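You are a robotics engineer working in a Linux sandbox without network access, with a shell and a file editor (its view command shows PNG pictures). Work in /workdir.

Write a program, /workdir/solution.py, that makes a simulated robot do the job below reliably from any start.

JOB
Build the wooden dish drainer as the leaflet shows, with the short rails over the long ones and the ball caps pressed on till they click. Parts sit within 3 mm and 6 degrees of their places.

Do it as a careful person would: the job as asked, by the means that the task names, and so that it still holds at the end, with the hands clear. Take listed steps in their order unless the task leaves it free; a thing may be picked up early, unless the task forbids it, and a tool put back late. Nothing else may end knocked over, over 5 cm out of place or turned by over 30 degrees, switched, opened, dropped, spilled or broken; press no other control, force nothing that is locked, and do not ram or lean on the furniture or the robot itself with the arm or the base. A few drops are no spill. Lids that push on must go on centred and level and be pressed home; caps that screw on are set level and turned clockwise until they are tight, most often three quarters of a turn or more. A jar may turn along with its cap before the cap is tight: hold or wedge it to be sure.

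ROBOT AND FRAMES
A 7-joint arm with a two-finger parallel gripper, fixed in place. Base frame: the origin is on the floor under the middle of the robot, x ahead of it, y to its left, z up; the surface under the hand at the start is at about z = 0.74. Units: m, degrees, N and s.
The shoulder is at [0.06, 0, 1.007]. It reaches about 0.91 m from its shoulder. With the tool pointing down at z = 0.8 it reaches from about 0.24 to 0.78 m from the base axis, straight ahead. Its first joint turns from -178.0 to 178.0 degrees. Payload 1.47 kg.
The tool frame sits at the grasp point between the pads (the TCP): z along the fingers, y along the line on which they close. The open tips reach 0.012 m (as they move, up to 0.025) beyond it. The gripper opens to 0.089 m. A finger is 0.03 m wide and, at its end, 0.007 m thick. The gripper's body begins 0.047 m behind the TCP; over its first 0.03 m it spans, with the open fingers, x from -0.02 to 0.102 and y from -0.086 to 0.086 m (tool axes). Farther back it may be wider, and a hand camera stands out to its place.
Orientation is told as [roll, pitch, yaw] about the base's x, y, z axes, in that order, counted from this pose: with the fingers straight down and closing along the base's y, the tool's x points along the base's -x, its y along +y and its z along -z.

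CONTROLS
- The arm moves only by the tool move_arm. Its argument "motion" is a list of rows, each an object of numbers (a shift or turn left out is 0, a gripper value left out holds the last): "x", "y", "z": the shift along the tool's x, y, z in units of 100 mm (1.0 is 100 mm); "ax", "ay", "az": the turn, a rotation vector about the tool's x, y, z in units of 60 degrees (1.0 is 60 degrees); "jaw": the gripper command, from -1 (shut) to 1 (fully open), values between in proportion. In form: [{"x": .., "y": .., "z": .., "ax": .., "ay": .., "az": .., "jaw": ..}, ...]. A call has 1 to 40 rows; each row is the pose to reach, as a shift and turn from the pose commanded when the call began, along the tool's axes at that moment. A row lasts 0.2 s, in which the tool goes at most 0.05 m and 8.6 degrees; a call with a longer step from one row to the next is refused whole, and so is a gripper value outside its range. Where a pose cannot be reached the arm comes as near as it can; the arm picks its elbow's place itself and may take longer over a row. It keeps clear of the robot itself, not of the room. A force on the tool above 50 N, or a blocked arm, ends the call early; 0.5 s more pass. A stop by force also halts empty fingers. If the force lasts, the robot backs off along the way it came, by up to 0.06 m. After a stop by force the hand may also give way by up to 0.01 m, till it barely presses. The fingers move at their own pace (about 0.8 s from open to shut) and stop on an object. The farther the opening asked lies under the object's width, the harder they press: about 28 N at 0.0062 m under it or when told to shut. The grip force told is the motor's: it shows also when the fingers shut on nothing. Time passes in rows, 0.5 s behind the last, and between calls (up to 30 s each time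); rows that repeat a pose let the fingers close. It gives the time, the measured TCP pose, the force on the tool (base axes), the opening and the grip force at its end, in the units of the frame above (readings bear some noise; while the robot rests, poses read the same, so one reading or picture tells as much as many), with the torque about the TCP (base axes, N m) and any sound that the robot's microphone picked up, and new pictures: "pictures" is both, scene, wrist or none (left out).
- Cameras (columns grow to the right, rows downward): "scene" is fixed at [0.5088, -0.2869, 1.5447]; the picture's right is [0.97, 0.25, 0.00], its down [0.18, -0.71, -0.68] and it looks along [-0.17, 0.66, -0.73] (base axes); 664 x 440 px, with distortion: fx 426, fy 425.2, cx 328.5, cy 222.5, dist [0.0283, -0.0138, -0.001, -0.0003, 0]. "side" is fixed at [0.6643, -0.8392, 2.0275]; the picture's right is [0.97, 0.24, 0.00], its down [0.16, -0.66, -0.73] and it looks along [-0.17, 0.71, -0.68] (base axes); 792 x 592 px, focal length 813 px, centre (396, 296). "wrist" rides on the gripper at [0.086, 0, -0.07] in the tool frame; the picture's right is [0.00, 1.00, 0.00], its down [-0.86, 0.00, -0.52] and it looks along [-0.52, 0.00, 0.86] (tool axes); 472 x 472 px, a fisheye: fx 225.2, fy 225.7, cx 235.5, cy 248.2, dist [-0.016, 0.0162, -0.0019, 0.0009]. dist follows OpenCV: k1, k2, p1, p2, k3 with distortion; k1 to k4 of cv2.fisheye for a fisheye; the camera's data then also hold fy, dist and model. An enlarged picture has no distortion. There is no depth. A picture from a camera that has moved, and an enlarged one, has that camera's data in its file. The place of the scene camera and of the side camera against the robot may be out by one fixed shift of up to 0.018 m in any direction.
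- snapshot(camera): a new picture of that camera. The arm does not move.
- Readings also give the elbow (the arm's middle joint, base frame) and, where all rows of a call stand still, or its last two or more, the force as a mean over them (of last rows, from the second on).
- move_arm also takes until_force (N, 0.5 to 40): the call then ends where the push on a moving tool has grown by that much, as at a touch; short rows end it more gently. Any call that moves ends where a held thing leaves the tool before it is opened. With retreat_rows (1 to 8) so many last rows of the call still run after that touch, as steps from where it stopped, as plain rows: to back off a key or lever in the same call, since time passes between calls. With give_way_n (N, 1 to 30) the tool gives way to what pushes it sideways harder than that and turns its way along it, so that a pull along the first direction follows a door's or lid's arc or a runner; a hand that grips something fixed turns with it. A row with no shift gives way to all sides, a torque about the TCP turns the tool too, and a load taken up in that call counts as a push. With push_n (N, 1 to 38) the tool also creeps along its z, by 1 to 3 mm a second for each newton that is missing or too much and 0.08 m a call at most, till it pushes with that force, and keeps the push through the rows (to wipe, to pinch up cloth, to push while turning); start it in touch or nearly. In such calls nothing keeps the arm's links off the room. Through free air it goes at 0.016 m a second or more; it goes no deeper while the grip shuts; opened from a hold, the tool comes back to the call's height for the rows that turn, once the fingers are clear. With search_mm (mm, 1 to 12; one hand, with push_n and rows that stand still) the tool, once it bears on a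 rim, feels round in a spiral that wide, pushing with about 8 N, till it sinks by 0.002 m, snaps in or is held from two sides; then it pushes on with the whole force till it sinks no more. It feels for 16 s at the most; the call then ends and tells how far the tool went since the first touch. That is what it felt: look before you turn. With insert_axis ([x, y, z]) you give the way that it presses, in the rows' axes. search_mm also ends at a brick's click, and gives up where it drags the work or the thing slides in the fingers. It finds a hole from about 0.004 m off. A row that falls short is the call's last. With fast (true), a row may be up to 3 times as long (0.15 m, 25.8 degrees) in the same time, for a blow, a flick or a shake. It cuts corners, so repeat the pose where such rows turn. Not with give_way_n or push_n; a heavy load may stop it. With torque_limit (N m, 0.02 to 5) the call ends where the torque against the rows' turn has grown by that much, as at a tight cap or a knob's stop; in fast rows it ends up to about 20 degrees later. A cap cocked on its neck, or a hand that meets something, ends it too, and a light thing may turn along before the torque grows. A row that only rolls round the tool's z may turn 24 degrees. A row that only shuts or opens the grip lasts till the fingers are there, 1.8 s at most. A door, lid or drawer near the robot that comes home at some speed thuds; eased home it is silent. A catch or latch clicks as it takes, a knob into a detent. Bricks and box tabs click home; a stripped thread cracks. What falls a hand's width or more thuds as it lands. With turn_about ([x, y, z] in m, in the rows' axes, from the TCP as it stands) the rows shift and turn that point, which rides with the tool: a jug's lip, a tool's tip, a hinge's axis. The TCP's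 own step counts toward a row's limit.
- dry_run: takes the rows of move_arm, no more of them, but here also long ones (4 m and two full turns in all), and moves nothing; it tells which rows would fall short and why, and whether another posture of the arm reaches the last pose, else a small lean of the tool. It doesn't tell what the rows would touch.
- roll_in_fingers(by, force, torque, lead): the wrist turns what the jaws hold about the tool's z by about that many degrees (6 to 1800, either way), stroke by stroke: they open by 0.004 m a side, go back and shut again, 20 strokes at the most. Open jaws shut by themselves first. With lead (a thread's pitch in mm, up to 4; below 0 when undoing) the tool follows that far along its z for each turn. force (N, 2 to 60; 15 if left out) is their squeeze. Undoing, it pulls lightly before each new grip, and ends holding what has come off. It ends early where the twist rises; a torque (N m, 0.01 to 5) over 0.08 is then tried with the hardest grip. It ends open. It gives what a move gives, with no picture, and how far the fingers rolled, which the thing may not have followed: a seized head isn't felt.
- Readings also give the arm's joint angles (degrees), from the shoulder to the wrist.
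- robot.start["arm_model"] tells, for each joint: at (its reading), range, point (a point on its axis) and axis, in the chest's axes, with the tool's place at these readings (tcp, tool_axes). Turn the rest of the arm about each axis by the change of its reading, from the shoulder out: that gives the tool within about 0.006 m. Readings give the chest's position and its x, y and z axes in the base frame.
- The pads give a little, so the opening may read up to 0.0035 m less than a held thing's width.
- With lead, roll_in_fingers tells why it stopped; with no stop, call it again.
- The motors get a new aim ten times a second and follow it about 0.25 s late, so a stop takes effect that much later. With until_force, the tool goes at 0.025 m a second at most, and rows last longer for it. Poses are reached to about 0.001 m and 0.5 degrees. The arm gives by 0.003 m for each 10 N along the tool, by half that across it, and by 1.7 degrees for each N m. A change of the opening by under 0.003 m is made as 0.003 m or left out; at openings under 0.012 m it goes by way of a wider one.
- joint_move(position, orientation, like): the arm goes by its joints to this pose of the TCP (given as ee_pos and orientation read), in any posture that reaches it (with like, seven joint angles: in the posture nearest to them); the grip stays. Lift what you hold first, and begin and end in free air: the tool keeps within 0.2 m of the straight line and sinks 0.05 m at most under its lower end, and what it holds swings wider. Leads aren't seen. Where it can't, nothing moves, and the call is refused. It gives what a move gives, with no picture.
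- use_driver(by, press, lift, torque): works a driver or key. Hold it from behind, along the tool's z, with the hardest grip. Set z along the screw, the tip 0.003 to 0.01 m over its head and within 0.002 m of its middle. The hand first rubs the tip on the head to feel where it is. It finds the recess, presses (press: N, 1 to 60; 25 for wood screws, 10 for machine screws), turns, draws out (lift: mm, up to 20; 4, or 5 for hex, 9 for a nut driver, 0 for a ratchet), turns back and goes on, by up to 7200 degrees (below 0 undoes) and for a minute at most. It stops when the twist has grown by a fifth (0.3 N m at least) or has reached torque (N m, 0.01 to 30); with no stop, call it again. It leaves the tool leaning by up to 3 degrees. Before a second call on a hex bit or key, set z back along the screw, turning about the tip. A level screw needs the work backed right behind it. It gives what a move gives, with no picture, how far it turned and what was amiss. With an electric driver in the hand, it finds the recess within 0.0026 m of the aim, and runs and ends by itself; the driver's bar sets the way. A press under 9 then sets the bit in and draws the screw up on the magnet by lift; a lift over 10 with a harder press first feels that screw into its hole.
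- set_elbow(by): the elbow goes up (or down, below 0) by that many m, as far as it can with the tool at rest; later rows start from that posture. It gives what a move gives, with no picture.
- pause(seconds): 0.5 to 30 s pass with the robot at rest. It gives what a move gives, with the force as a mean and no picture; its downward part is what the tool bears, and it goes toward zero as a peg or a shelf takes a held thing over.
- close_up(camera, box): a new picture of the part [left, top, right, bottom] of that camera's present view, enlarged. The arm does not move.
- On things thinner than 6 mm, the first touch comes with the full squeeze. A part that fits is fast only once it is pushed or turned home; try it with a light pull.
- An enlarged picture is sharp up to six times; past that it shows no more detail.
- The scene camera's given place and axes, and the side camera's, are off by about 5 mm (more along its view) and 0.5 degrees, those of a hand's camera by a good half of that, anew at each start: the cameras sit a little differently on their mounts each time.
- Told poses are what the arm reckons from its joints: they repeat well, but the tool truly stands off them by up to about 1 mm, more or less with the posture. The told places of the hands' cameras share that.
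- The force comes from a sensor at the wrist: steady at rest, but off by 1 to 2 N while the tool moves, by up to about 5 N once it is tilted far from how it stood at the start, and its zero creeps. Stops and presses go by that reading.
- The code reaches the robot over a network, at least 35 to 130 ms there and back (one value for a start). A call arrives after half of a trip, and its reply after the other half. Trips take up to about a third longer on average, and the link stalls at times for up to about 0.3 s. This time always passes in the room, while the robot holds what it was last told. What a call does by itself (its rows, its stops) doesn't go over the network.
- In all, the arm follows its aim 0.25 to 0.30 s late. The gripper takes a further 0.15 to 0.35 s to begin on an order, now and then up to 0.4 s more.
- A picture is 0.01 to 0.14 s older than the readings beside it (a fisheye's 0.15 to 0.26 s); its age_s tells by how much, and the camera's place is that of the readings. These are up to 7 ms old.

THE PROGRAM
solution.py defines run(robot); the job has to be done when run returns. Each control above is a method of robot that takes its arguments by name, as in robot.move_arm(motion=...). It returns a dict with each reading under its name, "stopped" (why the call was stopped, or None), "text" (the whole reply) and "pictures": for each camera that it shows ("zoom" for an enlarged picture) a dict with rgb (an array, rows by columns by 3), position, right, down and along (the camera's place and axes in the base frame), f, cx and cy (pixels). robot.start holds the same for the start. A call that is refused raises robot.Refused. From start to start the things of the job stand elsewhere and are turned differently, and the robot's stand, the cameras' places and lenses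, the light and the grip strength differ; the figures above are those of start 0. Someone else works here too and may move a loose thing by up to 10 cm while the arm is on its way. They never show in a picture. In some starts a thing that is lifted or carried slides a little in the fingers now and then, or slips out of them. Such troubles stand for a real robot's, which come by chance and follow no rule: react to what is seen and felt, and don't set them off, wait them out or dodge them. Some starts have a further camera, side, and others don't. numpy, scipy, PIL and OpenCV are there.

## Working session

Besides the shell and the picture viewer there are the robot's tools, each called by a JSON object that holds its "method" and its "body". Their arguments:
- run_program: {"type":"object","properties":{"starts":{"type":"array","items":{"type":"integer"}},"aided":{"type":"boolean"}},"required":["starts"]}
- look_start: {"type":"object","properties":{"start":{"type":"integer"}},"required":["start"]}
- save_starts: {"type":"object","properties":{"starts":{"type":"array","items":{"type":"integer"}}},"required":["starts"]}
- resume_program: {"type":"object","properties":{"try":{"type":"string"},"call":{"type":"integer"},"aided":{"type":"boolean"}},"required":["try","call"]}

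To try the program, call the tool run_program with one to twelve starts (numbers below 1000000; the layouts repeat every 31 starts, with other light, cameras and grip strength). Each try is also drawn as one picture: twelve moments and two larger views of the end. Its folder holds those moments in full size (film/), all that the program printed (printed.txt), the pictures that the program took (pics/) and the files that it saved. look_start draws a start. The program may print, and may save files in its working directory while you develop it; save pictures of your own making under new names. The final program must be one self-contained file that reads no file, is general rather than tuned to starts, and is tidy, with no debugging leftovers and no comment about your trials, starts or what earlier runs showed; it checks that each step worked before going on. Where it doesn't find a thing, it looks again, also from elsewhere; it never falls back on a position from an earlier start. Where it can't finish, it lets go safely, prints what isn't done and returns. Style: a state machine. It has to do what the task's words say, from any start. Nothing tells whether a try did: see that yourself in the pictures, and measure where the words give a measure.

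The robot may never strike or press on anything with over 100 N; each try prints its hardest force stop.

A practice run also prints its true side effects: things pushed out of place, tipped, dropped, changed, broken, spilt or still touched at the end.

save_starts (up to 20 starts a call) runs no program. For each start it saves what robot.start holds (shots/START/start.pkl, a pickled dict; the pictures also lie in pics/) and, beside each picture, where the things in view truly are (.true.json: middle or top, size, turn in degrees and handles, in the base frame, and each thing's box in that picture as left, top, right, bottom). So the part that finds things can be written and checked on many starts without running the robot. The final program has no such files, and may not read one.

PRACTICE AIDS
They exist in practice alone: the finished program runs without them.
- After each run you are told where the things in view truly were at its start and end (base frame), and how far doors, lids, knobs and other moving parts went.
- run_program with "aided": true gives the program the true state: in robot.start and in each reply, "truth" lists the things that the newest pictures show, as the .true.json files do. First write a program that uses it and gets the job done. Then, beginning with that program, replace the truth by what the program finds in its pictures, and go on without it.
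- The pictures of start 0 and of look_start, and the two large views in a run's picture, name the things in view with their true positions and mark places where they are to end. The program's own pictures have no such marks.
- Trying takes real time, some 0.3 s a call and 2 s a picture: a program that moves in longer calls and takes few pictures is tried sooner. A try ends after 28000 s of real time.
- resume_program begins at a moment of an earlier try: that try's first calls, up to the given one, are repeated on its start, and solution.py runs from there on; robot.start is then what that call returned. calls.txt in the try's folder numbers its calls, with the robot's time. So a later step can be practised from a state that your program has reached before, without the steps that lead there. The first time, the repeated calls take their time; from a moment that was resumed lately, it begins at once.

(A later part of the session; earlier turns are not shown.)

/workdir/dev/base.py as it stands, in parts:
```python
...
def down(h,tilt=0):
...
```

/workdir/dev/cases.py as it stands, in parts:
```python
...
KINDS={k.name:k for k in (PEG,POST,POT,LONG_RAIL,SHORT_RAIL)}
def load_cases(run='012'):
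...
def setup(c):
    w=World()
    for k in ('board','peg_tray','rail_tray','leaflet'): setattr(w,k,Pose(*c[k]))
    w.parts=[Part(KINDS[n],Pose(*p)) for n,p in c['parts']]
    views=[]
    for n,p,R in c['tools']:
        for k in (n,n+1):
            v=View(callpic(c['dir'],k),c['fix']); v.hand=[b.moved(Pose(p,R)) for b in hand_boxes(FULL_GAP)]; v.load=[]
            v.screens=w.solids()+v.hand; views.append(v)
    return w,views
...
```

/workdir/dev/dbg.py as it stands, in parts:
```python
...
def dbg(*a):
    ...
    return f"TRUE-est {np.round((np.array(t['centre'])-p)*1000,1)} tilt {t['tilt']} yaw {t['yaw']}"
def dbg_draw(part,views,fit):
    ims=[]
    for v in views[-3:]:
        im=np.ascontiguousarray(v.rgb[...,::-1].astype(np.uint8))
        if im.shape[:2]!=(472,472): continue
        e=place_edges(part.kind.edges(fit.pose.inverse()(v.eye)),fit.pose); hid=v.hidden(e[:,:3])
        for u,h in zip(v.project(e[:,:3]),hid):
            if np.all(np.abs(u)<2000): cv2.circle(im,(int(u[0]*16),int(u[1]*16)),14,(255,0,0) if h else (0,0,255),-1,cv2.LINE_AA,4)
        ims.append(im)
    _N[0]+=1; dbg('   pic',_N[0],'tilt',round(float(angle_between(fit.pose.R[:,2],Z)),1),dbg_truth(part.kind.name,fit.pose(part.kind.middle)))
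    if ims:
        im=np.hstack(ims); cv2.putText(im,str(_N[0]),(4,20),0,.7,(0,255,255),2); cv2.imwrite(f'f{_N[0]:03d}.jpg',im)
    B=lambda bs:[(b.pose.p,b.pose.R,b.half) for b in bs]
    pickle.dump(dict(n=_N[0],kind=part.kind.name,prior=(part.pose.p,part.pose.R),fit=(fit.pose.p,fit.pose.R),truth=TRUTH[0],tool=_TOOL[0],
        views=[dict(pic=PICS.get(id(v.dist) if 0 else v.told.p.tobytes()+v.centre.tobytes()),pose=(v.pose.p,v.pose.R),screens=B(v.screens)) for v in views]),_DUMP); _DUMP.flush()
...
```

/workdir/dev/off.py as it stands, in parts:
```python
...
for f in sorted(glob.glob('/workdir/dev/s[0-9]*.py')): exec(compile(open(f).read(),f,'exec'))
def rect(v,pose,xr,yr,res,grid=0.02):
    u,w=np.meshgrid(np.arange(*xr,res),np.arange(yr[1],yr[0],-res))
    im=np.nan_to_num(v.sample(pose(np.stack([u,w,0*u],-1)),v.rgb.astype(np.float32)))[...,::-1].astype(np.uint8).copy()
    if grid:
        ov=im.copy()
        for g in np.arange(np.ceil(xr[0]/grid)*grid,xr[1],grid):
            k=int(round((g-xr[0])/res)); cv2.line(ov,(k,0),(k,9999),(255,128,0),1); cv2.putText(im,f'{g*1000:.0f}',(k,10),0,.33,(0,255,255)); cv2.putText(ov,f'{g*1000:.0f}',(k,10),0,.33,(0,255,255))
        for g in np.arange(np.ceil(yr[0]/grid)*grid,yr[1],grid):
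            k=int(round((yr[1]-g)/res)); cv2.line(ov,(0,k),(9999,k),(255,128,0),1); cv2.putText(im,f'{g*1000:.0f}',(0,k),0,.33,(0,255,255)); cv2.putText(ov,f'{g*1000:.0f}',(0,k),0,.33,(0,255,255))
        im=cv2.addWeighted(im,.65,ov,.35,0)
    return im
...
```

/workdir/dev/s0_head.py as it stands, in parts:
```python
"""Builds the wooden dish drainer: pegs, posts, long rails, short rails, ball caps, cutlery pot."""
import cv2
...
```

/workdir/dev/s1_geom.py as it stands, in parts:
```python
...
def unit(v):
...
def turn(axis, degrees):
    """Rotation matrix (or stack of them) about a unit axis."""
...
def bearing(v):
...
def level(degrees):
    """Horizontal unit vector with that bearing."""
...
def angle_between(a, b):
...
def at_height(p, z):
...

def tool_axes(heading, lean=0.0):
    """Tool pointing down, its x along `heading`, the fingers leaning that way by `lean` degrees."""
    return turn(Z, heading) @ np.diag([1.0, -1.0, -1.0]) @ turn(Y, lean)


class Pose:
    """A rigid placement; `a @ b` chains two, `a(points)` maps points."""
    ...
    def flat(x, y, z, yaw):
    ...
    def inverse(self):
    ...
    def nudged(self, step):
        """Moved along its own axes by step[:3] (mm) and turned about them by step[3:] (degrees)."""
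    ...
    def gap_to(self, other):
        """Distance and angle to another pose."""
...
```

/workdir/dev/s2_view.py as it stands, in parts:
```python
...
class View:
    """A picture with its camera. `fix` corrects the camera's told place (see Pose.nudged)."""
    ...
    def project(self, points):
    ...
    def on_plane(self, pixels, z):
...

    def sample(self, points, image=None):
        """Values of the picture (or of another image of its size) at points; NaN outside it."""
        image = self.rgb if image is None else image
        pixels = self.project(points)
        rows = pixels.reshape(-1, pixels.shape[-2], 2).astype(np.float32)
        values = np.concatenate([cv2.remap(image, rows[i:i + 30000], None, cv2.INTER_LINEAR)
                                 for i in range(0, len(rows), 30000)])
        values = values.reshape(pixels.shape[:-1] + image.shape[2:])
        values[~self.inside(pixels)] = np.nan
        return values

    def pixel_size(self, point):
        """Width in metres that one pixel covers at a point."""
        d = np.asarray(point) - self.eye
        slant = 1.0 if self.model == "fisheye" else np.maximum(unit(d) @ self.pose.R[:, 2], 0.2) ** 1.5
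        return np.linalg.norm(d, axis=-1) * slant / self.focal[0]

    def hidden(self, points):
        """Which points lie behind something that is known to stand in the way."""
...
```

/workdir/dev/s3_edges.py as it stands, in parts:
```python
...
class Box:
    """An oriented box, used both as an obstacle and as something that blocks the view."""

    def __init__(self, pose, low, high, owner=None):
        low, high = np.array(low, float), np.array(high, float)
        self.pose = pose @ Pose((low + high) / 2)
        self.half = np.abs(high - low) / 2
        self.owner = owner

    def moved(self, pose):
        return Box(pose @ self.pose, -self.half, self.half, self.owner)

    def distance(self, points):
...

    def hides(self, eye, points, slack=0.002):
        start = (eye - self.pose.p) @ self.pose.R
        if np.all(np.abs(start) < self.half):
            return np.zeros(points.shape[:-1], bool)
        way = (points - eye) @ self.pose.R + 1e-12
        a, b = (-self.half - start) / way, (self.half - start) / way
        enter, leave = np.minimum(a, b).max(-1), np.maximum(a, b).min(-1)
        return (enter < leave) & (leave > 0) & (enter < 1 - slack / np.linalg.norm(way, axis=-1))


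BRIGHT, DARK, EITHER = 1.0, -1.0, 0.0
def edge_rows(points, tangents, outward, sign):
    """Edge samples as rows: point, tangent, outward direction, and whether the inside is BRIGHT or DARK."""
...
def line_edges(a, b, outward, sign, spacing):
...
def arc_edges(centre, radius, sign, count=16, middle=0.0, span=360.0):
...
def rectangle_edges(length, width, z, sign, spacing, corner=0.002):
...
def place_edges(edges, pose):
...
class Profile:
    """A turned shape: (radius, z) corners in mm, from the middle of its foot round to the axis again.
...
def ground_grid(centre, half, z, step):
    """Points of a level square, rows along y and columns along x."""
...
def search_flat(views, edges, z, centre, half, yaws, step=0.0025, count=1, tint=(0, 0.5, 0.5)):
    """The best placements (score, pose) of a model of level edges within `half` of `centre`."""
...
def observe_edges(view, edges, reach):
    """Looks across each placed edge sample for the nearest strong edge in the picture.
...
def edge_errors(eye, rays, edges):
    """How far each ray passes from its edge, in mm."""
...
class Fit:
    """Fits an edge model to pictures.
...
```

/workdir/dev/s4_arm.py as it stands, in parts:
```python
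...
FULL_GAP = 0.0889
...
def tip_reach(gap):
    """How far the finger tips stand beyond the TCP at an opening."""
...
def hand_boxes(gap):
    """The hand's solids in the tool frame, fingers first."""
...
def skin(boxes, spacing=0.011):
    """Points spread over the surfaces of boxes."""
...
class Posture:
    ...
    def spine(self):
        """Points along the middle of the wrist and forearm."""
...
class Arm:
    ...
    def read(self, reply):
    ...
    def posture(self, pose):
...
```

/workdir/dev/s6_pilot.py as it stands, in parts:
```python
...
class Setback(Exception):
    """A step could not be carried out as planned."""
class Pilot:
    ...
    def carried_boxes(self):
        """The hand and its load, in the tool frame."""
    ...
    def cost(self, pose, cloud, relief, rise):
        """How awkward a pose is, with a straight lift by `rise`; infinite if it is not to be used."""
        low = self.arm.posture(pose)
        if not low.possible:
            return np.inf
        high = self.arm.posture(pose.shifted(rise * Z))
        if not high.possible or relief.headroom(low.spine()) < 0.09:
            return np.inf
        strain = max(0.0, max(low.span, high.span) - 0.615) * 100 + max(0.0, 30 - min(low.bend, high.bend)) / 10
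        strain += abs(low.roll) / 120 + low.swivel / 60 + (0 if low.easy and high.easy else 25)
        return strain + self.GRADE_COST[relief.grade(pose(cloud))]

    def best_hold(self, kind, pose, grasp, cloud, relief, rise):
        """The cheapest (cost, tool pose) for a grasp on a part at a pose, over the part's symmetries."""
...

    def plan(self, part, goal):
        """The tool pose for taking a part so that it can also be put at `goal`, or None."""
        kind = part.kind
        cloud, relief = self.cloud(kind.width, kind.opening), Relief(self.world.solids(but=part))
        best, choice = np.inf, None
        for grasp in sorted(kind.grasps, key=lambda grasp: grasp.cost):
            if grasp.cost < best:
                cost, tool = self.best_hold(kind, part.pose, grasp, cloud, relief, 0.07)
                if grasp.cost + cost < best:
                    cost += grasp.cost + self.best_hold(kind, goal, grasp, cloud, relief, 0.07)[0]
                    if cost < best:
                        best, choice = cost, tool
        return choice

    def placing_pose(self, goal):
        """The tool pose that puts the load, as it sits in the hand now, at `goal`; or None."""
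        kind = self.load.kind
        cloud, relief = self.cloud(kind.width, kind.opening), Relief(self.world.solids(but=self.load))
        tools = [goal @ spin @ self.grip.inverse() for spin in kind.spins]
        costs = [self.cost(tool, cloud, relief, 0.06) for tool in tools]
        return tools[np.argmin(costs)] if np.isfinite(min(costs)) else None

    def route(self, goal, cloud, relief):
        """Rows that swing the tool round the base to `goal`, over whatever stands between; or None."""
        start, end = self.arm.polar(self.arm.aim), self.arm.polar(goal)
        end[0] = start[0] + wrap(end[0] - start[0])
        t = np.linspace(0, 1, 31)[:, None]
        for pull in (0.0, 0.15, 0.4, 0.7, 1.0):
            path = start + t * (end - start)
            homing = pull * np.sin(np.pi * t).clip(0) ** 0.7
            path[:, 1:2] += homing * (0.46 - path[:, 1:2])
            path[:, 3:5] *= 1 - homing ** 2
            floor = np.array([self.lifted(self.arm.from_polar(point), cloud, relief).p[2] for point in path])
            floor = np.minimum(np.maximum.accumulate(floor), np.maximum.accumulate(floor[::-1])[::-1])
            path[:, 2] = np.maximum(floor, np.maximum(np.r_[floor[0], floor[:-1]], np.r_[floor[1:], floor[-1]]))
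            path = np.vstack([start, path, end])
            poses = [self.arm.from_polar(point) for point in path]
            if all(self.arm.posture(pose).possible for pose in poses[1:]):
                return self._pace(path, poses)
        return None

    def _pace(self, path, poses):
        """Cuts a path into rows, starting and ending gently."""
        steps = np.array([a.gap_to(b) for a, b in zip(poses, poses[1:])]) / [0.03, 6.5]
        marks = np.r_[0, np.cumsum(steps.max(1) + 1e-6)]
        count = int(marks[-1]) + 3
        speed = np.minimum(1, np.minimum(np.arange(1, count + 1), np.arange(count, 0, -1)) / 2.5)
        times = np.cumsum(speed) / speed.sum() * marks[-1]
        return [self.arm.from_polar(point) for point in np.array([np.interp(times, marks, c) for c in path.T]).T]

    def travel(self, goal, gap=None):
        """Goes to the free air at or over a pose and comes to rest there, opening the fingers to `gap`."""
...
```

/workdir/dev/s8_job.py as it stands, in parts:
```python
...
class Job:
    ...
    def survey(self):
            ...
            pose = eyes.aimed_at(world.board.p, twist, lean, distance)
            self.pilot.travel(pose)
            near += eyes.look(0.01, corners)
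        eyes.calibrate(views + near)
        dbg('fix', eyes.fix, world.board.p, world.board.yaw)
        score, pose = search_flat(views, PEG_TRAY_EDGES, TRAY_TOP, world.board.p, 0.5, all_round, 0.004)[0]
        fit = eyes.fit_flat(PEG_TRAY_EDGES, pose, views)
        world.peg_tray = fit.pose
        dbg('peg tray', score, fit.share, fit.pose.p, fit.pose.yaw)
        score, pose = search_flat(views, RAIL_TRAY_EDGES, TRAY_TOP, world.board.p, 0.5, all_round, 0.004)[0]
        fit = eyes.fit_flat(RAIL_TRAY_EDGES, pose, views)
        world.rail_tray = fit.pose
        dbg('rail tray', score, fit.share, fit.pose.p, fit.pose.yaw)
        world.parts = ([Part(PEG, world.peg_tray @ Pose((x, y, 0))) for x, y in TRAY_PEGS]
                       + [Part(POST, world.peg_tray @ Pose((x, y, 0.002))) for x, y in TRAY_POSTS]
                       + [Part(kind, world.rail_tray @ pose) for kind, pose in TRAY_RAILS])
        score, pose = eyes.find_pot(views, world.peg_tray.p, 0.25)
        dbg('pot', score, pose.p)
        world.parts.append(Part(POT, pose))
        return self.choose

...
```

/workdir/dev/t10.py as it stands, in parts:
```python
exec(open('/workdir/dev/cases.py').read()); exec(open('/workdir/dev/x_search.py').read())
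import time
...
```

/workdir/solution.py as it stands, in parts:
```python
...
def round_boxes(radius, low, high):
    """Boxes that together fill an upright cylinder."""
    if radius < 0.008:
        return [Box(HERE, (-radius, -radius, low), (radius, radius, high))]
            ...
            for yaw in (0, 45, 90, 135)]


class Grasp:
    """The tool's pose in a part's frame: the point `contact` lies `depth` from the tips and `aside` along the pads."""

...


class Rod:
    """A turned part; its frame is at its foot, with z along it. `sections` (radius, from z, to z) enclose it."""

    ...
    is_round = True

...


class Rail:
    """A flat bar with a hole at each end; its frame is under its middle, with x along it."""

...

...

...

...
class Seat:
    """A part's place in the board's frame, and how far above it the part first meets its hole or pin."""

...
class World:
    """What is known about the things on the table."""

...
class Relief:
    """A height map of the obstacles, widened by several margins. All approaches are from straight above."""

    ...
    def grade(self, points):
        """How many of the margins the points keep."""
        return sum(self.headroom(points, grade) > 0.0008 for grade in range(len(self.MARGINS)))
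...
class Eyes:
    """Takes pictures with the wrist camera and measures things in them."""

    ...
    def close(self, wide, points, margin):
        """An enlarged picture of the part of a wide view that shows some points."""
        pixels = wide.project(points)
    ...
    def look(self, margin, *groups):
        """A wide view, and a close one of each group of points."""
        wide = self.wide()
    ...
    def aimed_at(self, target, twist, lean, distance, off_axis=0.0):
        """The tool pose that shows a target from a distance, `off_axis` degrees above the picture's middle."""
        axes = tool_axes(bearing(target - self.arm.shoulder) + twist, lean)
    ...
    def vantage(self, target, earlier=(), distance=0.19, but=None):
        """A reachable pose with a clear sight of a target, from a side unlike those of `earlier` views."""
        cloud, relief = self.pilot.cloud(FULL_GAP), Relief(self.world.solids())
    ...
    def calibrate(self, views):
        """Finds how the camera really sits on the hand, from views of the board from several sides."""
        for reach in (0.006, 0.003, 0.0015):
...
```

```bash
cd /workdir; cat /tmp/bash_jobs.1000/d8dcb5daa6c8/stdout | tail -2; cat dev/t4.py; cat dev/x_ball.py; python3 - <<'E'
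import pickle
L=pickle.load(open('/workdir/runs/008_start0/log.pkl','rb'))
for e in L: print(e[0], (e[1],e[2].round(3),e[3]['rgb'].shape) if e[0]!='survey' else list(e[1]['pictures']))
E
```

```text
0.9782608695652174 0.9782608695652174 46 [0.05 0.12 0.17] ['0', 'eps=.006']
0.9565217391304348 0.9782608695652174 46 [0.06 0.09 0.16] ['0', 'end=2']
exec(open('/workdir/dev/off.py').read())
def crop(pic,p,size=.024,n=160):
    v=View(pic,np.zeros(6)); d=unit(p-v.eye); u=unit(np.cross(d,Z)); w=np.cross(d,u)
    t=np.linspace(-size,size,n); a,b=np.meshgrid(t,t)
    for _ in range(2):
        G=p+a[...,None]*u+b[...,None]*w; im=np.nan_to_num(v.sample(G))
        m=(im[...,1]-im[...,0])/(im[...,1]+20)>.08
        if m.sum()>20: p=G[m].mean(0)
    G=p+a[...,None]*u+b[...,None]*w; im=np.nan_to_num(v.sample(G))
    return np.clip(255*(im[...,::-1]/255)**.75,0,255).astype(np.uint8)
if __name__=='__main__':
  ims=[]
  for s in (0,1,2,3,5,6,8,9,10,11):
    L=pickle.load(open(f'runs/008_start{s}/log.pkl','rb'))
    for i in range(4):
        row=[crop(e[3],e[2]) for e in L if e[0]!='survey' and e[1]==i]
        if not row: continue
        cv2.putText(row[0],f'{s}.{i}',(2,14),0,.5,(0,255,255))
        ims+=row+[0*row[0]]*(4-len(row))
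  mont(ims,'v/m1.png',12,160)

def greenness(rgb):
    r,g,b=np.moveaxis(cv2.GaussianBlur(rgb,(0,0),.7),-1,0)
    return (g-np.maximum(r,b))/(g+20)
def ball_blobs(view):
    g=greenness(view.rgb); out=[]
    for thr in (.07,.14):
        n,lab,st,cen=cv2.connectedComponentsWithStats(cv2.morphologyEx((g>thr).astype(np.uint8),cv2.MORPH_OPEN,np.ones((3,3))))
        for k in range(1,n):
            p=view.on_plane(cen[k],.758)
            if np.linalg.norm(p-view.eye)>1.6: continue
            r=.015/view.pixel_size(p); a=st[k,4]/(np.pi*r*r)
            if .3<a<1.5 and max(st[k,2:4])<2.9*r and g[lab==k].max()>.15 and all(np.linalg.norm(p-q)>.02 for q in out): out.append(p)
    return out
def find_balls(views,centre):
    P=[(i,p) for i,v in enumerate(views) for p in ball_blobs(v) if np.linalg.norm(p-centre)<.75]
    out=[]
    while P:
        near=[[k for k,(j,q) in enumerate(P) if np.linalg.norm(p-q)<.024] for i,p in P]
        b=max(near,key=len); out.append((len(b),P[min(b)][1])); P=[x for k,x in enumerate(P) if k not in b]
    return out
def zoom(robot,view,cam,point,size):
    c=view.project(point); h=max(size/view.pixel_size(point),view.width/12)
    hh=np.array([h,h*view.height/view.width])
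    c=np.clip(c,hh+1,[view.width-hh[0]-1,view.height-hh[1]-1])
    return robot.close_up(camera=cam,box=[float(x) for x in (*(c-hh),*(c+hh))])['pictures']['zoom']
survey ['scene', 'wrist']
survey ['scene', 'wrist']
scene (0, array([0.617, 0.081, 0.758]), (441, 664, 3))
scene (1, array([0.725, 0.23 , 0.758]), (441, 664, 3))
scene (2, array([0.369, 0.211, 0.758]), (441, 664, 3))
scene (3, array([0.288, 0.295, 0.758]), (441, 664, 3))
wrist (0, array([0.617, 0.081, 0.758]), (472, 472, 3))
wrist (0, array([0.617, 0.081, 0.758]), (472, 472, 3))
wrist (0, array([0.617, 0.081, 0.758]), (472, 472, 3))
wrist (1, array([0.725, 0.23 , 0.758]), (472, 472, 3))
wrist (1, array([0.725, 0.23 , 0.758]), (472, 472, 3))
wrist (1, array([0.725, 0.23 , 0.758]), (472, 472, 3))
wrist (2, array([0.369, 0.211, 0.758]), (472, 472, 3))
wrist (2, array([0.369, 0.211, 0.758]), (472, 472, 3))
wrist (3, array([0.288, 0.295, 0.758]), (472, 472, 3))
wrist (3, array([0.288, 0.295, 0.758]), (472, 472, 3))
wrist (3, array([0.288, 0.295, 0.758]), (472, 472, 3))
```

```bash
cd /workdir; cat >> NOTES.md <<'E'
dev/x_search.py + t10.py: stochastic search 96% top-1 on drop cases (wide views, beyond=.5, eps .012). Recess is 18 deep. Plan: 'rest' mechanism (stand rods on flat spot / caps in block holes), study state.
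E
python3 - <<'E'
p='/workdir/dev/s1_geom.py'; s=open(p).read()
s=s.replace('''def tool_axes(''','''def axes_along(axis):
    """A frame with its z along an axis and its y level."""
    side = unit(np.cross(Z, axis) + 1e-7 * Y)
    return np.column_stack([np.cross(side, axis), side, axis])


def tool_axes(''')
open(p,'w').write(s)

p='/workdir/dev/s2_view.py'; s=open(p).read()
a=s.index("    def sample(self"); b=s.index("    def pixel_size")
s=s[:a]+'''    def lookup(self, pixels, image):
        """Values of an image of the picture's size at pixels; NaN outside the picture."""
        rows = pixels.reshape(-1, pixels.shape[-2], 2).astype(np.float32)
        values = np.concatenate([cv2.remap(image, rows[i:i + 30000], None, cv2.INTER_LINEAR)
                                 for i in range(0, len(rows), 30000)])
        values = values.reshape(pixels.shape[:-1] + image.shape[2:])
        values[~self.inside(pixels)] = np.nan
        return values

    def sample(self, points):
        return self.lookup(self.project(points), self.rgb)

'''+s[b:]
open(p,'w').write(s)

p='/workdir/dev/s3_edges.py'; s=open(p).read()
s=s.replace('''    def __init__(self, pose, low, high, owner=None):''','''    def __init__(self, pose, low, high):''').replace("        self.owner = owner\n","").replace("-self.half, self.half, self.owner)","-self.half, self.half)")
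s=s.replace('''    def hides(self, eye, points, slack=0.002):''','''    def wires(self, count):
        """Points along the box's twelve edges."""
        lines = np.array([[(t, a, b) for t in np.linspace(-1, 1, count)] for a in (1, -1) for b in (1, -1)])
        return self.pose(np.vstack([np.roll(lines, k, -1) for k in range(3)]).reshape(-1, 3) * self.half)

    def hides(self, eye, points, slack=0.002):''')
open(p,'w').write(s)
E
cat > dev/s5_things.py <<'E'


# ---------------------------------------------------------------- the kit (metres)

TABLE = 0.74
BOARD_TOP, TRAY_TOP = TABLE + 0.024, TABLE + 0.012
HOLE_DEPTH = BLOCK_HEIGHT = 0.018
HERE = Pose()

PEG_HOLES = [(x, y) for y in (0.04, -0.04) for x in (-0.088, -0.044, 0.0)]
CORNER_HOLES = [(x, y) for y in (0.102, -0.102) for x in (-0.132, 0.132)]
RECESS, RECESS_RADIUS = (0.072, 0.0), 0.0303
TRAY_PEGS = [(x, y) for y in (-0.018, 0.042) for x in (-0.07, 0.0, 0.07)]
TRAY_POSTS = [(x, 0.122) for x in (-0.087, -0.029, 0.029, 0.087)]

BOARD_EDGES = np.vstack([rectangle_edges(0.3, 0.24, 0, BRIGHT, 0.01), arc_edges((*RECESS, 0), RECESS_RADIUS, DARK, 32)]
                        + [arc_edges((x, y, 0), 0.0072, DARK, 16) for x, y in PEG_HOLES + CORNER_HOLES])
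TRAY_EDGES = rectangle_edges(0.236, 0.324, 0, DARK, 0.01, corner=0.016)
LEAFLET_TOP = np.array([0, 0.15, 0.26])
LEAFLET_EDGES = np.vstack([line_edges(-0.21 * X, 0.21 * X, -Y, BRIGHT, 0.012)]
                          + [edge_rows(np.outer(np.repeat([0.1, 0.3, 0.5, 0.7], 3), LEAFLET_TOP) + 0.21 * s * X,
                                       unit(LEAFLET_TOP), s * X, BRIGHT) for s in (1, -1)])


def round_boxes(radius, low, high):
    """Boxes that together fill an upright cylinder."""
    if radius < 0.008:
        return [Box(HERE, (-radius, -radius, low), (radius, radius, high))]
    return [Box(Pose.flat(0, 0, 0, yaw), (-radius, -0.41 * radius, low), (radius, 0.41 * radius, high))
            for yaw in (0, 45, 90, 135)]


def overshoot_marks(axis, across, half_length, radius):
    """Marks just past both ends of a long thing, where its outline must not run on."""
    return np.array([[*(end * (half_length + beyond) * axis + side * radius * across), *axis, -0.025]
                     for end in (1, -1) for side in (1, -1) for beyond in (0.011, 0.023)])


class Grasp:
    """The tool's pose in a part's frame: the point `contact` lies `depth` from the tips and `aside` along the pads."""

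    def __init__(self, kind, contact, lean, depth, aside=0.0, cost=0.0):
        self.tool = Pose(contact, tool_axes(0, lean)) @ Pose((-aside, 0, depth - tip_reach(kind.width)))
        self.cost = cost


class Kind:
    """What all parts of one sort share.

    `grasps` serve to seat a part and `shifts` to set it down elsewhere; `spins` leave its shape unchanged;
    `spine` holds distances from its middle along its `axis`, and its radii there.
    """

    is_round = True
    is_green = False

    def sag(self, axes):
        """How far each station of the spine reaches below the part's middle."""
        along, radii = self.spine
        return radii * np.sqrt(np.clip(1 - axes[..., 2:] ** 2, 0, 1)) - along * axes[..., 2:]

    def resting_height(self, relief, middles, axes):
        """The lowest that the middle can lie, for many placements."""
        stations = middles[:, None] + self.spine[0][:, None] * axes[:, None]
        return np.max(relief.ground(stations) + self.sag(axes), 1)


class Turned(Kind):
    """A turned part; its frame is at its foot, with z along it. `sections` (radius, from z, to z) enclose it."""

    axis = Z

    def __init__(self, name, profile, sections, mark_count):
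        self.name, self.edges, self.height, self.length = name, profile.edges, profile.height, profile.height
        self.width = 2 * profile.radius
        self.opening = min(self.width + 0.018, FULL_GAP)
        self.middle = self.height / 2 * Z
        self.boxes = [box for section in sections for box in round_boxes(*np.array(section) / 1000)]
        self.spins = [Pose(R=turn(Z, angle)) for angle in range(0, 360, 15)]
        stations = np.vstack([np.linspace(a, b, 2 + int(abs(b[1] - a[1]) / 0.015))[1:]
                              for a, b in zip(profile.corners, profile.corners[1:])])
        self.spine = stations[:, 1] - self.height / 2, stations[:, 0]
        sketches = [profile.edges(self.middle + 0.22 * turn(Y, angle) @ Z) for angle in range(2, 180, 4)]
        usual = np.mean([len(edges) for edges in sketches])
        self.marks = np.array([np.column_stack([edges[np.linspace(0, len(edges) - 1, mark_count).astype(int), :6],
                                                np.full(mark_count, len(edges) / usual / mark_count)])
                               for edges in sketches])
        self.marks[..., :3] -= self.middle

    def pose_at(self, middle, axis):
        return Pose(middle, axes_along(axis)) @ Pose(-self.middle)

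    def outline(self, middles, axes, eye):
        """Points, tangents and weights of the edges that show from `eye`, for many placements."""
        side = unit(np.cross(axes, eye - middles))
        frames = np.stack([np.cross(side, axes), side, axes], 1)
        marks = self.marks[np.minimum(angle_between(axes, eye - middles) // 4, 44).astype(int)]
        return middles[:, None] + marks[..., :3] @ frames, marks[..., 3:6] @ frames, marks[..., 6]


class Rod(Turned):
    """A long turned part that is held `hold` above its foot."""

    def __init__(self, name, profile, sections, hold, leans, reversible=False, is_green=False):
        super().__init__(name, profile, sections, 26)
        self.is_green = is_green
        if reversible:
            self.spins += [Pose(self.height * Z, turn(X, 180)) @ spin for spin in self.spins]
        beyond = overshoot_marks(Z, Y, self.height / 2, sections[0][0] / 1000)
        self.marks = np.concatenate([self.marks, np.broadcast_to(beyond, (len(self.marks), *beyond.shape))], 1)
        self.grasps = [Grasp(self, hold * Z, lean, 0.014, cost=abs(lean) / 30) for lean in leans]
        holds = np.arange(hold, 0.03, -0.019)
        self.shifts = [Grasp(self, z * Z, lean, depth, aside, cost=(hold - z) * 20 + abs(aside) * 200)
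                       for z in holds for lean, depth, aside in self.slants(profile.radius)]

    @staticmethod
    def slants(radius):
        """(lean, depth, aside) that keep the fingers' corners off the ground when the rod lies flat."""
        found = [(lean, 0.012, 0.0) for lean in (0, 20, 40, -20)]
        for lean in (-90, -75, -55, -45, -35, -30, 55, 65, 70, 75, 80, 90):
            tip = np.radians(90 - abs(lean))
            for room in (min(radius - 0.0017, 0.02), 0.004):
                depth = min(0.014, max(0.003, room / 2), room) if tip else min(room, 0.014)
                overhang = np.clip((room - depth * np.cos(tip)) / (np.sin(tip) + 1e-9), 0, 0.016) if tip else 0.016
                found.append((lean, depth, np.sign(lean) * (0.016 - overhang)))
        return found

    @staticmethod
    def likely_axes(rng, count):
        """Directions in which a dropped rod tends to lie."""
        draw = rng.random(count)
        rise = np.select([draw < 0.1, draw < 0.55, draw < 0.85], [89.9, 0, rng.normal(0, 12, count)],
                         rng.uniform(-80, 80, count))
        return unit(level(rng.uniform(0, 360, count)) + np.tan(np.radians(rise))[:, None] * Z)

    @staticmethod
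    def unrest(tilt):
        """The cost of setting a rod down at a tilt, for the sake of what remains to do."""
        return 0.0 if tilt < 1 else 70.0 if abs(tilt - 90) < 1 else np.inf


class Cap(Turned):
    is_green = True

    def __init__(self):
        dome = [(13 * np.cos(a), 12.3 + 13 * np.sin(a)) for a in np.radians(range(0, 91, 15))]
        profile = Profile([(0, 12), (4.7, 12), (4.7, 0), (9, 0), (12.2, 5)] + dome, (2, 3, 4))
        super().__init__("ball cap", profile, [(13, 0, 25.3)], 64)
        self.grasps = [Grasp(self, self.middle, lean, depth, aside - lean * 0.00012,
                             abs(lean) / 25 + abs(aside) * 200 + (0.008 - depth) * 500)
                       for lean in (0, 10, 20, 30, 40, -10) for depth in (0.008, 0.005) for aside in (0, 0.007, -0.007)]
        self.shifts = [Grasp(self, self.middle, lean, 0.005, aside, abs(aside + 0.003) * 150)
                       for lean in range(-180, 180, 5) for aside in (-0.007, -0.003, 0.002, 0.007)]

    @staticmethod
    def likely_axes(rng, count):
        return unit(np.where(rng.random((count, 1)) < 0.05, Z + 0.001 * X, rng.normal(size=(count, 3))))

    @staticmethod
    def unrest(tilt):
        """Up to a small tilt a cap drops onto its flat; above that it has to be turned again."""
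        return tilt / 4 if tilt < 16 else 20 + tilt / 2


class Rail(Kind):
    """A flat bar with a hole at each end; its frame is under its middle, with x along it."""

    axis = X
    spins = [HERE, Pose(R=turn(Z, 180))]
    is_round = False
    width, height, opening = 0.024, 0.010, 0.042

    def __init__(self, name, length):
        self.name, self.length = name, length
        self.middle = self.height / 2 * Z
        self.boxes = [Box(HERE, (-length / 2, -0.012, 0), (length / 2, 0.012, self.height))]
        self.spine = np.linspace(-0.5, 0.5, 31) * length, self.height / 2
        self.holes = [s * (length / 2 - 0.014) for s in (1, -1)]
        self.top_edges = self._face(self.height, 0.005, 24)
        face = self._face(self.height / 2, 0.03, 4)[:, :6]
        self.marks = np.vstack([np.column_stack([face, np.full(len(face), 1 / len(face))]),
                                overshoot_marks(X, Y, length / 2, 0.012)])
        self.grasps = [Grasp(self, (x, 0, 0.005), lean, depth, -0.0002 * lean,
                             abs(x - 0.03) * 20 + abs(lean) / 30 + (0.008 - depth) * 600)
                       for x in (-0.04, 0.0, 0.03, 0.045) for lean in (0, 10, 20, 30, -10) for depth in (0.008, 0.003)]
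        self.shifts = [Grasp(self, (x, 0, 0.005), lean, 0.003, -0.0003 * lean, abs(x) * 40 + abs(lean) / 30)
                       for x in np.linspace(-0.4, 0.4, 9) * length for lean in (0, 15, 30, -15)]

    def _face(self, z, spacing, count):
        return np.vstack([rectangle_edges(self.length, self.width, z, BRIGHT, spacing)]
                         + [arc_edges((x, 0, z), 0.005, DARK, count) for x in self.holes])

    def edges(self, eye):
        return self.top_edges

    def pose_at(self, middle, axis):
        return Pose(middle, axes_along(axis) @ turn(Y, -90)) @ Pose(-self.middle)

    def outline(self, middles, axes, eye):
        side = unit(np.cross(Z, axes))
        frames = np.stack([axes, side, np.cross(axes, side)], 1)
        return middles[:, None] + self.marks[:, :3] @ frames, self.marks[:, 3:6] @ frames, self.marks[:, 6]

    @staticmethod
    def likely_axes(rng, count):
        slope = rng.normal(0, 0.2, (count, 1)) * (rng.random((count, 1)) < 0.6)
        return unit(level(rng.uniform(0, 360, count)) + slope * Z)

    @staticmethod
    def unrest(tilt):
        return 0.0 if tilt < 1 else np.inf


PEG = Rod("peg", Profile([(0, 0), (4.5, 0), (6, 1.5), (6, 108.5), (4.5, 110), (0, 110)], (4,)),
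          [(6, 0, 110)], 0.094, (0, 10, 20, 30, -10), reversible=True)
POST = Rod("post", Profile([(0, 0), (4.5, 0), (6, 1.5), (6, 16), (10, 16), (10, 62), (4.5, 62), (4.5, 91.5), (3, 93),
                            (0, 93)], (5, 8)),
           [(6, 0, 16), (10, 16, 62), (4.5, 62, 93)], 0.047, (0, 10, 20, 30, 40, -10))
POT = Rod("cutlery pot", Profile([(0, 0), (29.5, 0), (29.5, 110), (27, 110), (27, 3), (0, 3)], (2, 3)),
          [(29.5, 0, 110)], 0.096, (0, 10, -10), is_green=True)
CAP = Cap()
LONG_RAIL, SHORT_RAIL = Rail("long rail", 0.292), Rail("short rail", 0.232)

TRAY_RODS = [(PEG, Pose((x, y, 0))) for x, y in TRAY_PEGS] + [(POST, Pose((x, y, 0.002))) for x, y in TRAY_POSTS]
TRAY_RAILS = [(kind, Pose.flat(x, 0, 0.01, 90))
              for kind, x in zip((LONG_RAIL, SHORT_RAIL) * 2, (-0.084, -0.028, 0.028, 0.084))]


class Seat:
    """A part's place in the board's frame, and how far above it the part first meets its hole or pin."""

    def __init__(self, kind, pose, entry):
        self.kind, self.pose, self.entry = kind, pose, entry


SEATS = ([Seat(PEG, Pose((x, y, -HOLE_DEPTH)), HOLE_DEPTH) for x, y in PEG_HOLES]
         + [Seat(POST, Pose((x, y, -0.016)), 0.016) for x, y in CORNER_HOLES]
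         + [Seat(LONG_RAIL, Pose((0, y, 0.046)), 0.031) for y in (0.102, -0.102)]
         + [Seat(SHORT_RAIL, Pose.flat(x, 0, 0.056, 90), 0.021) for x in (-0.132, 0.132)]
         + [Seat(CAP, Pose((x, y, 0.066)), 0.011) for x, y in CORNER_HOLES]
         + [Seat(POT, Pose((*RECESS, -HOLE_DEPTH)), HOLE_DEPTH)])


class Base:
    """The board or a tray. Its frame is on its top face; `spots` are places on it where a part can be set down."""

    def __init__(self, name, top, extents, spots):
        self.name, self.top, self.spots = name, top, np.array(spots)
        self.shape = [Box(HERE, low, high) for low, high in extents]
        self.pose = None

    def boxes(self):
        return [box.moved(self.pose) for box in self.shape] if self.pose else []


class Part:
    """One piece of the kit: where it is believed to be, whether that is well known, and its seat once it is in."""

    def __init__(self, kind, pose, base=None, known=True):
        self.kind, self.pose, self.base, self.known = kind, pose, base, known
        self.seat = None

    @property
    def middle(self):
        return self.pose(self.kind.middle)

    @property
    def tilt(self):
        return angle_between(self.pose.R[:, 2], Z)

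    def boxes(self):
        return [box.moved(self.pose) for box in self.kind.boxes]


class World:
    """What is known about the things on the table."""

    def __init__(self):
        plate = ((-0.118, -0.162, -0.012), (0.118, 0.162, 0))
        self.board = Base("board", BOARD_TOP, [((-0.15, -0.12, -0.024), (0.15, 0.12, 0))],
                          [(x, y, 0) for x in (-0.066, 0.03, 0.085) for y in (-0.07, 0.07)])
        self.peg_tray = Base("peg tray", TRAY_TOP, [plate, ((-0.088, -0.036, 0), (0.088, 0.060, BLOCK_HEIGHT)),
                                                    ((-0.105, 0.105, 0), (0.105, 0.139, BLOCK_HEIGHT))],
                             [(x, -0.085, 0) for x in (-0.07, 0, 0.07)]
                             + [(x, 0.012, BLOCK_HEIGHT) for x in (-0.035, 0.035)])
        self.rail_tray = Base("rail tray", TRAY_TOP,
                              [plate] + [((-0.107, y - 0.005, 0), (0.107, y + 0.005, 0.01)) for y in (0.07, -0.07)],
                              [(x, y, 0) for x in (-0.07, 0, 0.07) for y in (-0.115, 0, 0.115)])
        self.bases = [self.board, self.peg_tray, self.rail_tray]
        self.leaflet = None
        self.parts = []

    def stock(self):
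        """Lists the parts that come on the trays."""
        for base, kit in ((self.peg_tray, TRAY_RODS), (self.rail_tray, TRAY_RAILS)):
            self.parts += [Part(kind, base.pose @ pose, base) for kind, pose in kit]

    def edges(self, base):
        """The level edges by which a base, with what it still carries, is recognised."""
        if base is self.board:
            return BOARD_EDGES
        kit = TRAY_RODS if base is self.peg_tray else TRAY_RAILS
        rows = [TRAY_EDGES]
        for kind, pose in kit:
            there = not self.parts or any(part.base is base and part.pose.gap_to(base.pose @ pose)[0] < 0.01
                                          for part in self.parts)
            if there and kind.is_round:
                radius, z = (0.006, 0.110) if kind is PEG else (0.010, 0.062)
                rows.append(arc_edges(pose(z * Z), radius, BRIGHT, 10))
            elif there:
                rows.append(place_edges(kind.top_edges[::2], pose))
            elif kind.is_round:
                rows.append(arc_edges(at_height(pose.p, BLOCK_HEIGHT), 0.0072, DARK, 10))
        return np.vstack(rows)

    def low_solids(self):
        return [box for base in self.bases for box in base.boxes()]

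    def standing_solids(self, *left_out):
        leaflet = [Box(self.leaflet, (-0.215, 0.15 * t - 0.004, 0), (0.215, 0.17, 0.26 * t + 0.026))
                   for t in np.arange(0, 1, 0.1)] if self.leaflet else []
        return leaflet + [box for part in self.parts if part not in left_out for box in part.boxes()]

    def solids(self, *left_out):
        return self.low_solids() + self.standing_solids(*left_out)

    def floor(self):
        """The relief of the bare table, board and trays."""
        relief = Relief(self.low_solids())
        relief.dig(self.board.pose((*RECESS, -HOLE_DEPTH)), RECESS_RADIUS)
        return relief

    def cups(self):
        """The mouths of the holes in the peg tray's blocks; they cradle a ball."""
        return self.peg_tray.pose([(x, y, BLOCK_HEIGHT) for x, y in TRAY_PEGS + TRAY_POSTS])

    def move(self, base, pose):
        """Takes a new pose for a base; what it carries goes along."""
        for part in self.parts:
            if part.base is base:
                part.pose = pose @ base.pose.inverse() @ part.pose
        base.pose = pose


class Relief:
    """A height map of the obstacles, widened by several margins. All approaches are from straight above."""

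    CELL, CELLS = 0.002, 1100
    MARGINS = (0.0, 0.002, 0.006, 0.012, 0.024)

    def __init__(self, boxes):
        top = np.full((self.CELLS, self.CELLS), TABLE, np.float32)
        for corners in sorted((piece.wires(2) for box in boxes for piece in self._pieces(box)),
                              key=lambda corners: corners[:, 2].max()):
            cv2.fillConvexPoly(top, cv2.convexHull(self.cells(corners)), float(corners[:, 2].max()))
        sizes = [2 * round(margin / self.CELL) + 1 for margin in self.MARGINS]
        self.maps = [cv2.dilate(top, cv2.getStructuringElement(cv2.MORPH_ELLIPSE, (n, n))) for n in sizes]

    @staticmethod
    def _pieces(box):
        """A sloping box cut into short lengths, so that its low end does not count as high."""
        longest = np.eye(3)[np.argmax(box.half)]
        count = 8 if 0.05 < abs(box.pose.R[2] @ longest) < 0.95 else 1
        half = box.half * (1 - longest + longest / count)
        return [Box(box.pose @ Pose((2 * k + 1 - count) * half * longest), -half, half) for k in range(count)]

    def dig(self, centre, radius):
        cv2.circle(self.maps[0], self.cells(centre).tolist(), round(radius / self.CELL), float(centre[2]), -1)

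    def cells(self, points):
        return np.clip(np.round(points[..., :2] / self.CELL + self.CELLS / 2), 0, self.CELLS - 1).astype(np.int32)

    def ground(self, points, grade=0):
        cells = self.cells(points)
        return self.maps[grade][cells[..., 1], cells[..., 0]]

    def headroom(self, points, grade=-1):
        return np.min(points[:, 2] - self.ground(points, grade))

    def grade(self, points):
        """How many of the margins the points keep."""
        return sum(self.headroom(points, grade) > 0.0008 for grade in range(len(self.MARGINS)))
E
python3 - <<'E'
p='/workdir/dev/s6_pilot.py'; s=open(p).read()
s=s.replace("solids(but=part)","solids(part)").replace("solids(but=self.load)","solids(self.load)")
s=s.replace('''        low = self.arm.posture(pose)
        if not low.possible:''','''        if pose.R[2, 2] > -0.1 or abs(pose.R[2, 1]) > 0.45:
            return np.inf
        low = self.arm.posture(pose)
        if not low.possible:''')
s=s.replace('''    def plan(self, part, goal):
        """The tool pose for taking a part so that it can also be put at `goal`, or None."""''','''    def plan_seating(self, part, goal):
        """The (cost, tool pose) for taking a part so that it can also be put at `goal`."""''')
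s=s.replace('''                        best, choice = cost, tool
        return choice
''','''                        best, choice = cost, tool
        return best, choice

    def plan_shift(self, part):
        """The (cost, tool pose for taking, tool pose for setting down) that leave a part as upright as can be."""
        kind = part.kind
        cloud, relief = self.cloud(kind.width, kind.opening), Relief(self.world.solids(part))
        options = []
        for pose in [part.pose] + [CAP.pose_at(part.middle, Z)] * (kind is CAP):
            for grasp in kind.shifts:
                cost, tool = self.best_hold(kind, pose, grasp, cloud, relief, 0.06)
                grip = grasp.tool.inverse() if pose is part.pose else tool.inverse() @ part.pose
                for lean in range(-30, 91, 5) if np.isfinite(cost) else ():
                    tilt = angle_between(tool_axes(0, lean) @ grip.R[:, 2], Z)
                    total = cost + grasp.cost + kind.unrest(tilt) + abs(lean) / 30 + 15 * (pose is not part.pose)
                    options.append((total, tool, grip, lean))
        best = (np.inf, None, None)
        for cost, tool, grip, lean in sorted(options, key=lambda option: option[0])[:60]:
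            if cost < best[0] - 1:
                extra, rest = self._resting_place(part, grip, lean, cloud, relief)
                best = min(best, (cost + extra, tool, rest), key=lambda option: option[0])
        return best

    def _resting_place(self, part, grip, lean, cloud, relief):
        """The cheapest (cost, tool pose) that sets a held part down with the tool at a lean."""
        kind, best = part.kind, (np.inf, None)
        held = Pose(R=tool_axes(0, lean)) @ grip
        spots = [(0.0, spot) for spot in self.world.cups()] if kind is CAP else []
        if kind is not CAP or angle_between(held.R[:, 2], Z) < 16:
            spots += [(4.0, spot) for base in self.world.bases for spot in base.pose(base.spots)]
        stance = Pose(kind.sag(held.R @ kind.axis).max() * Z - held(kind.middle), tool_axes(0, lean))
        drop = np.clip(0.0015 - stance(cloud)[:, 2].min(), 0, 0.005 * (kind is CAP))
        body = grip(skin(kind.boxes)) if kind is not CAP else grip(kind.middle[None])
        for cost, spot in spots:
            cost += 4 * np.linalg.norm(spot - part.middle) + 300 * drop
            if cost < best[0] and relief.ground(spot, 3) < spot[2] + 0.001:
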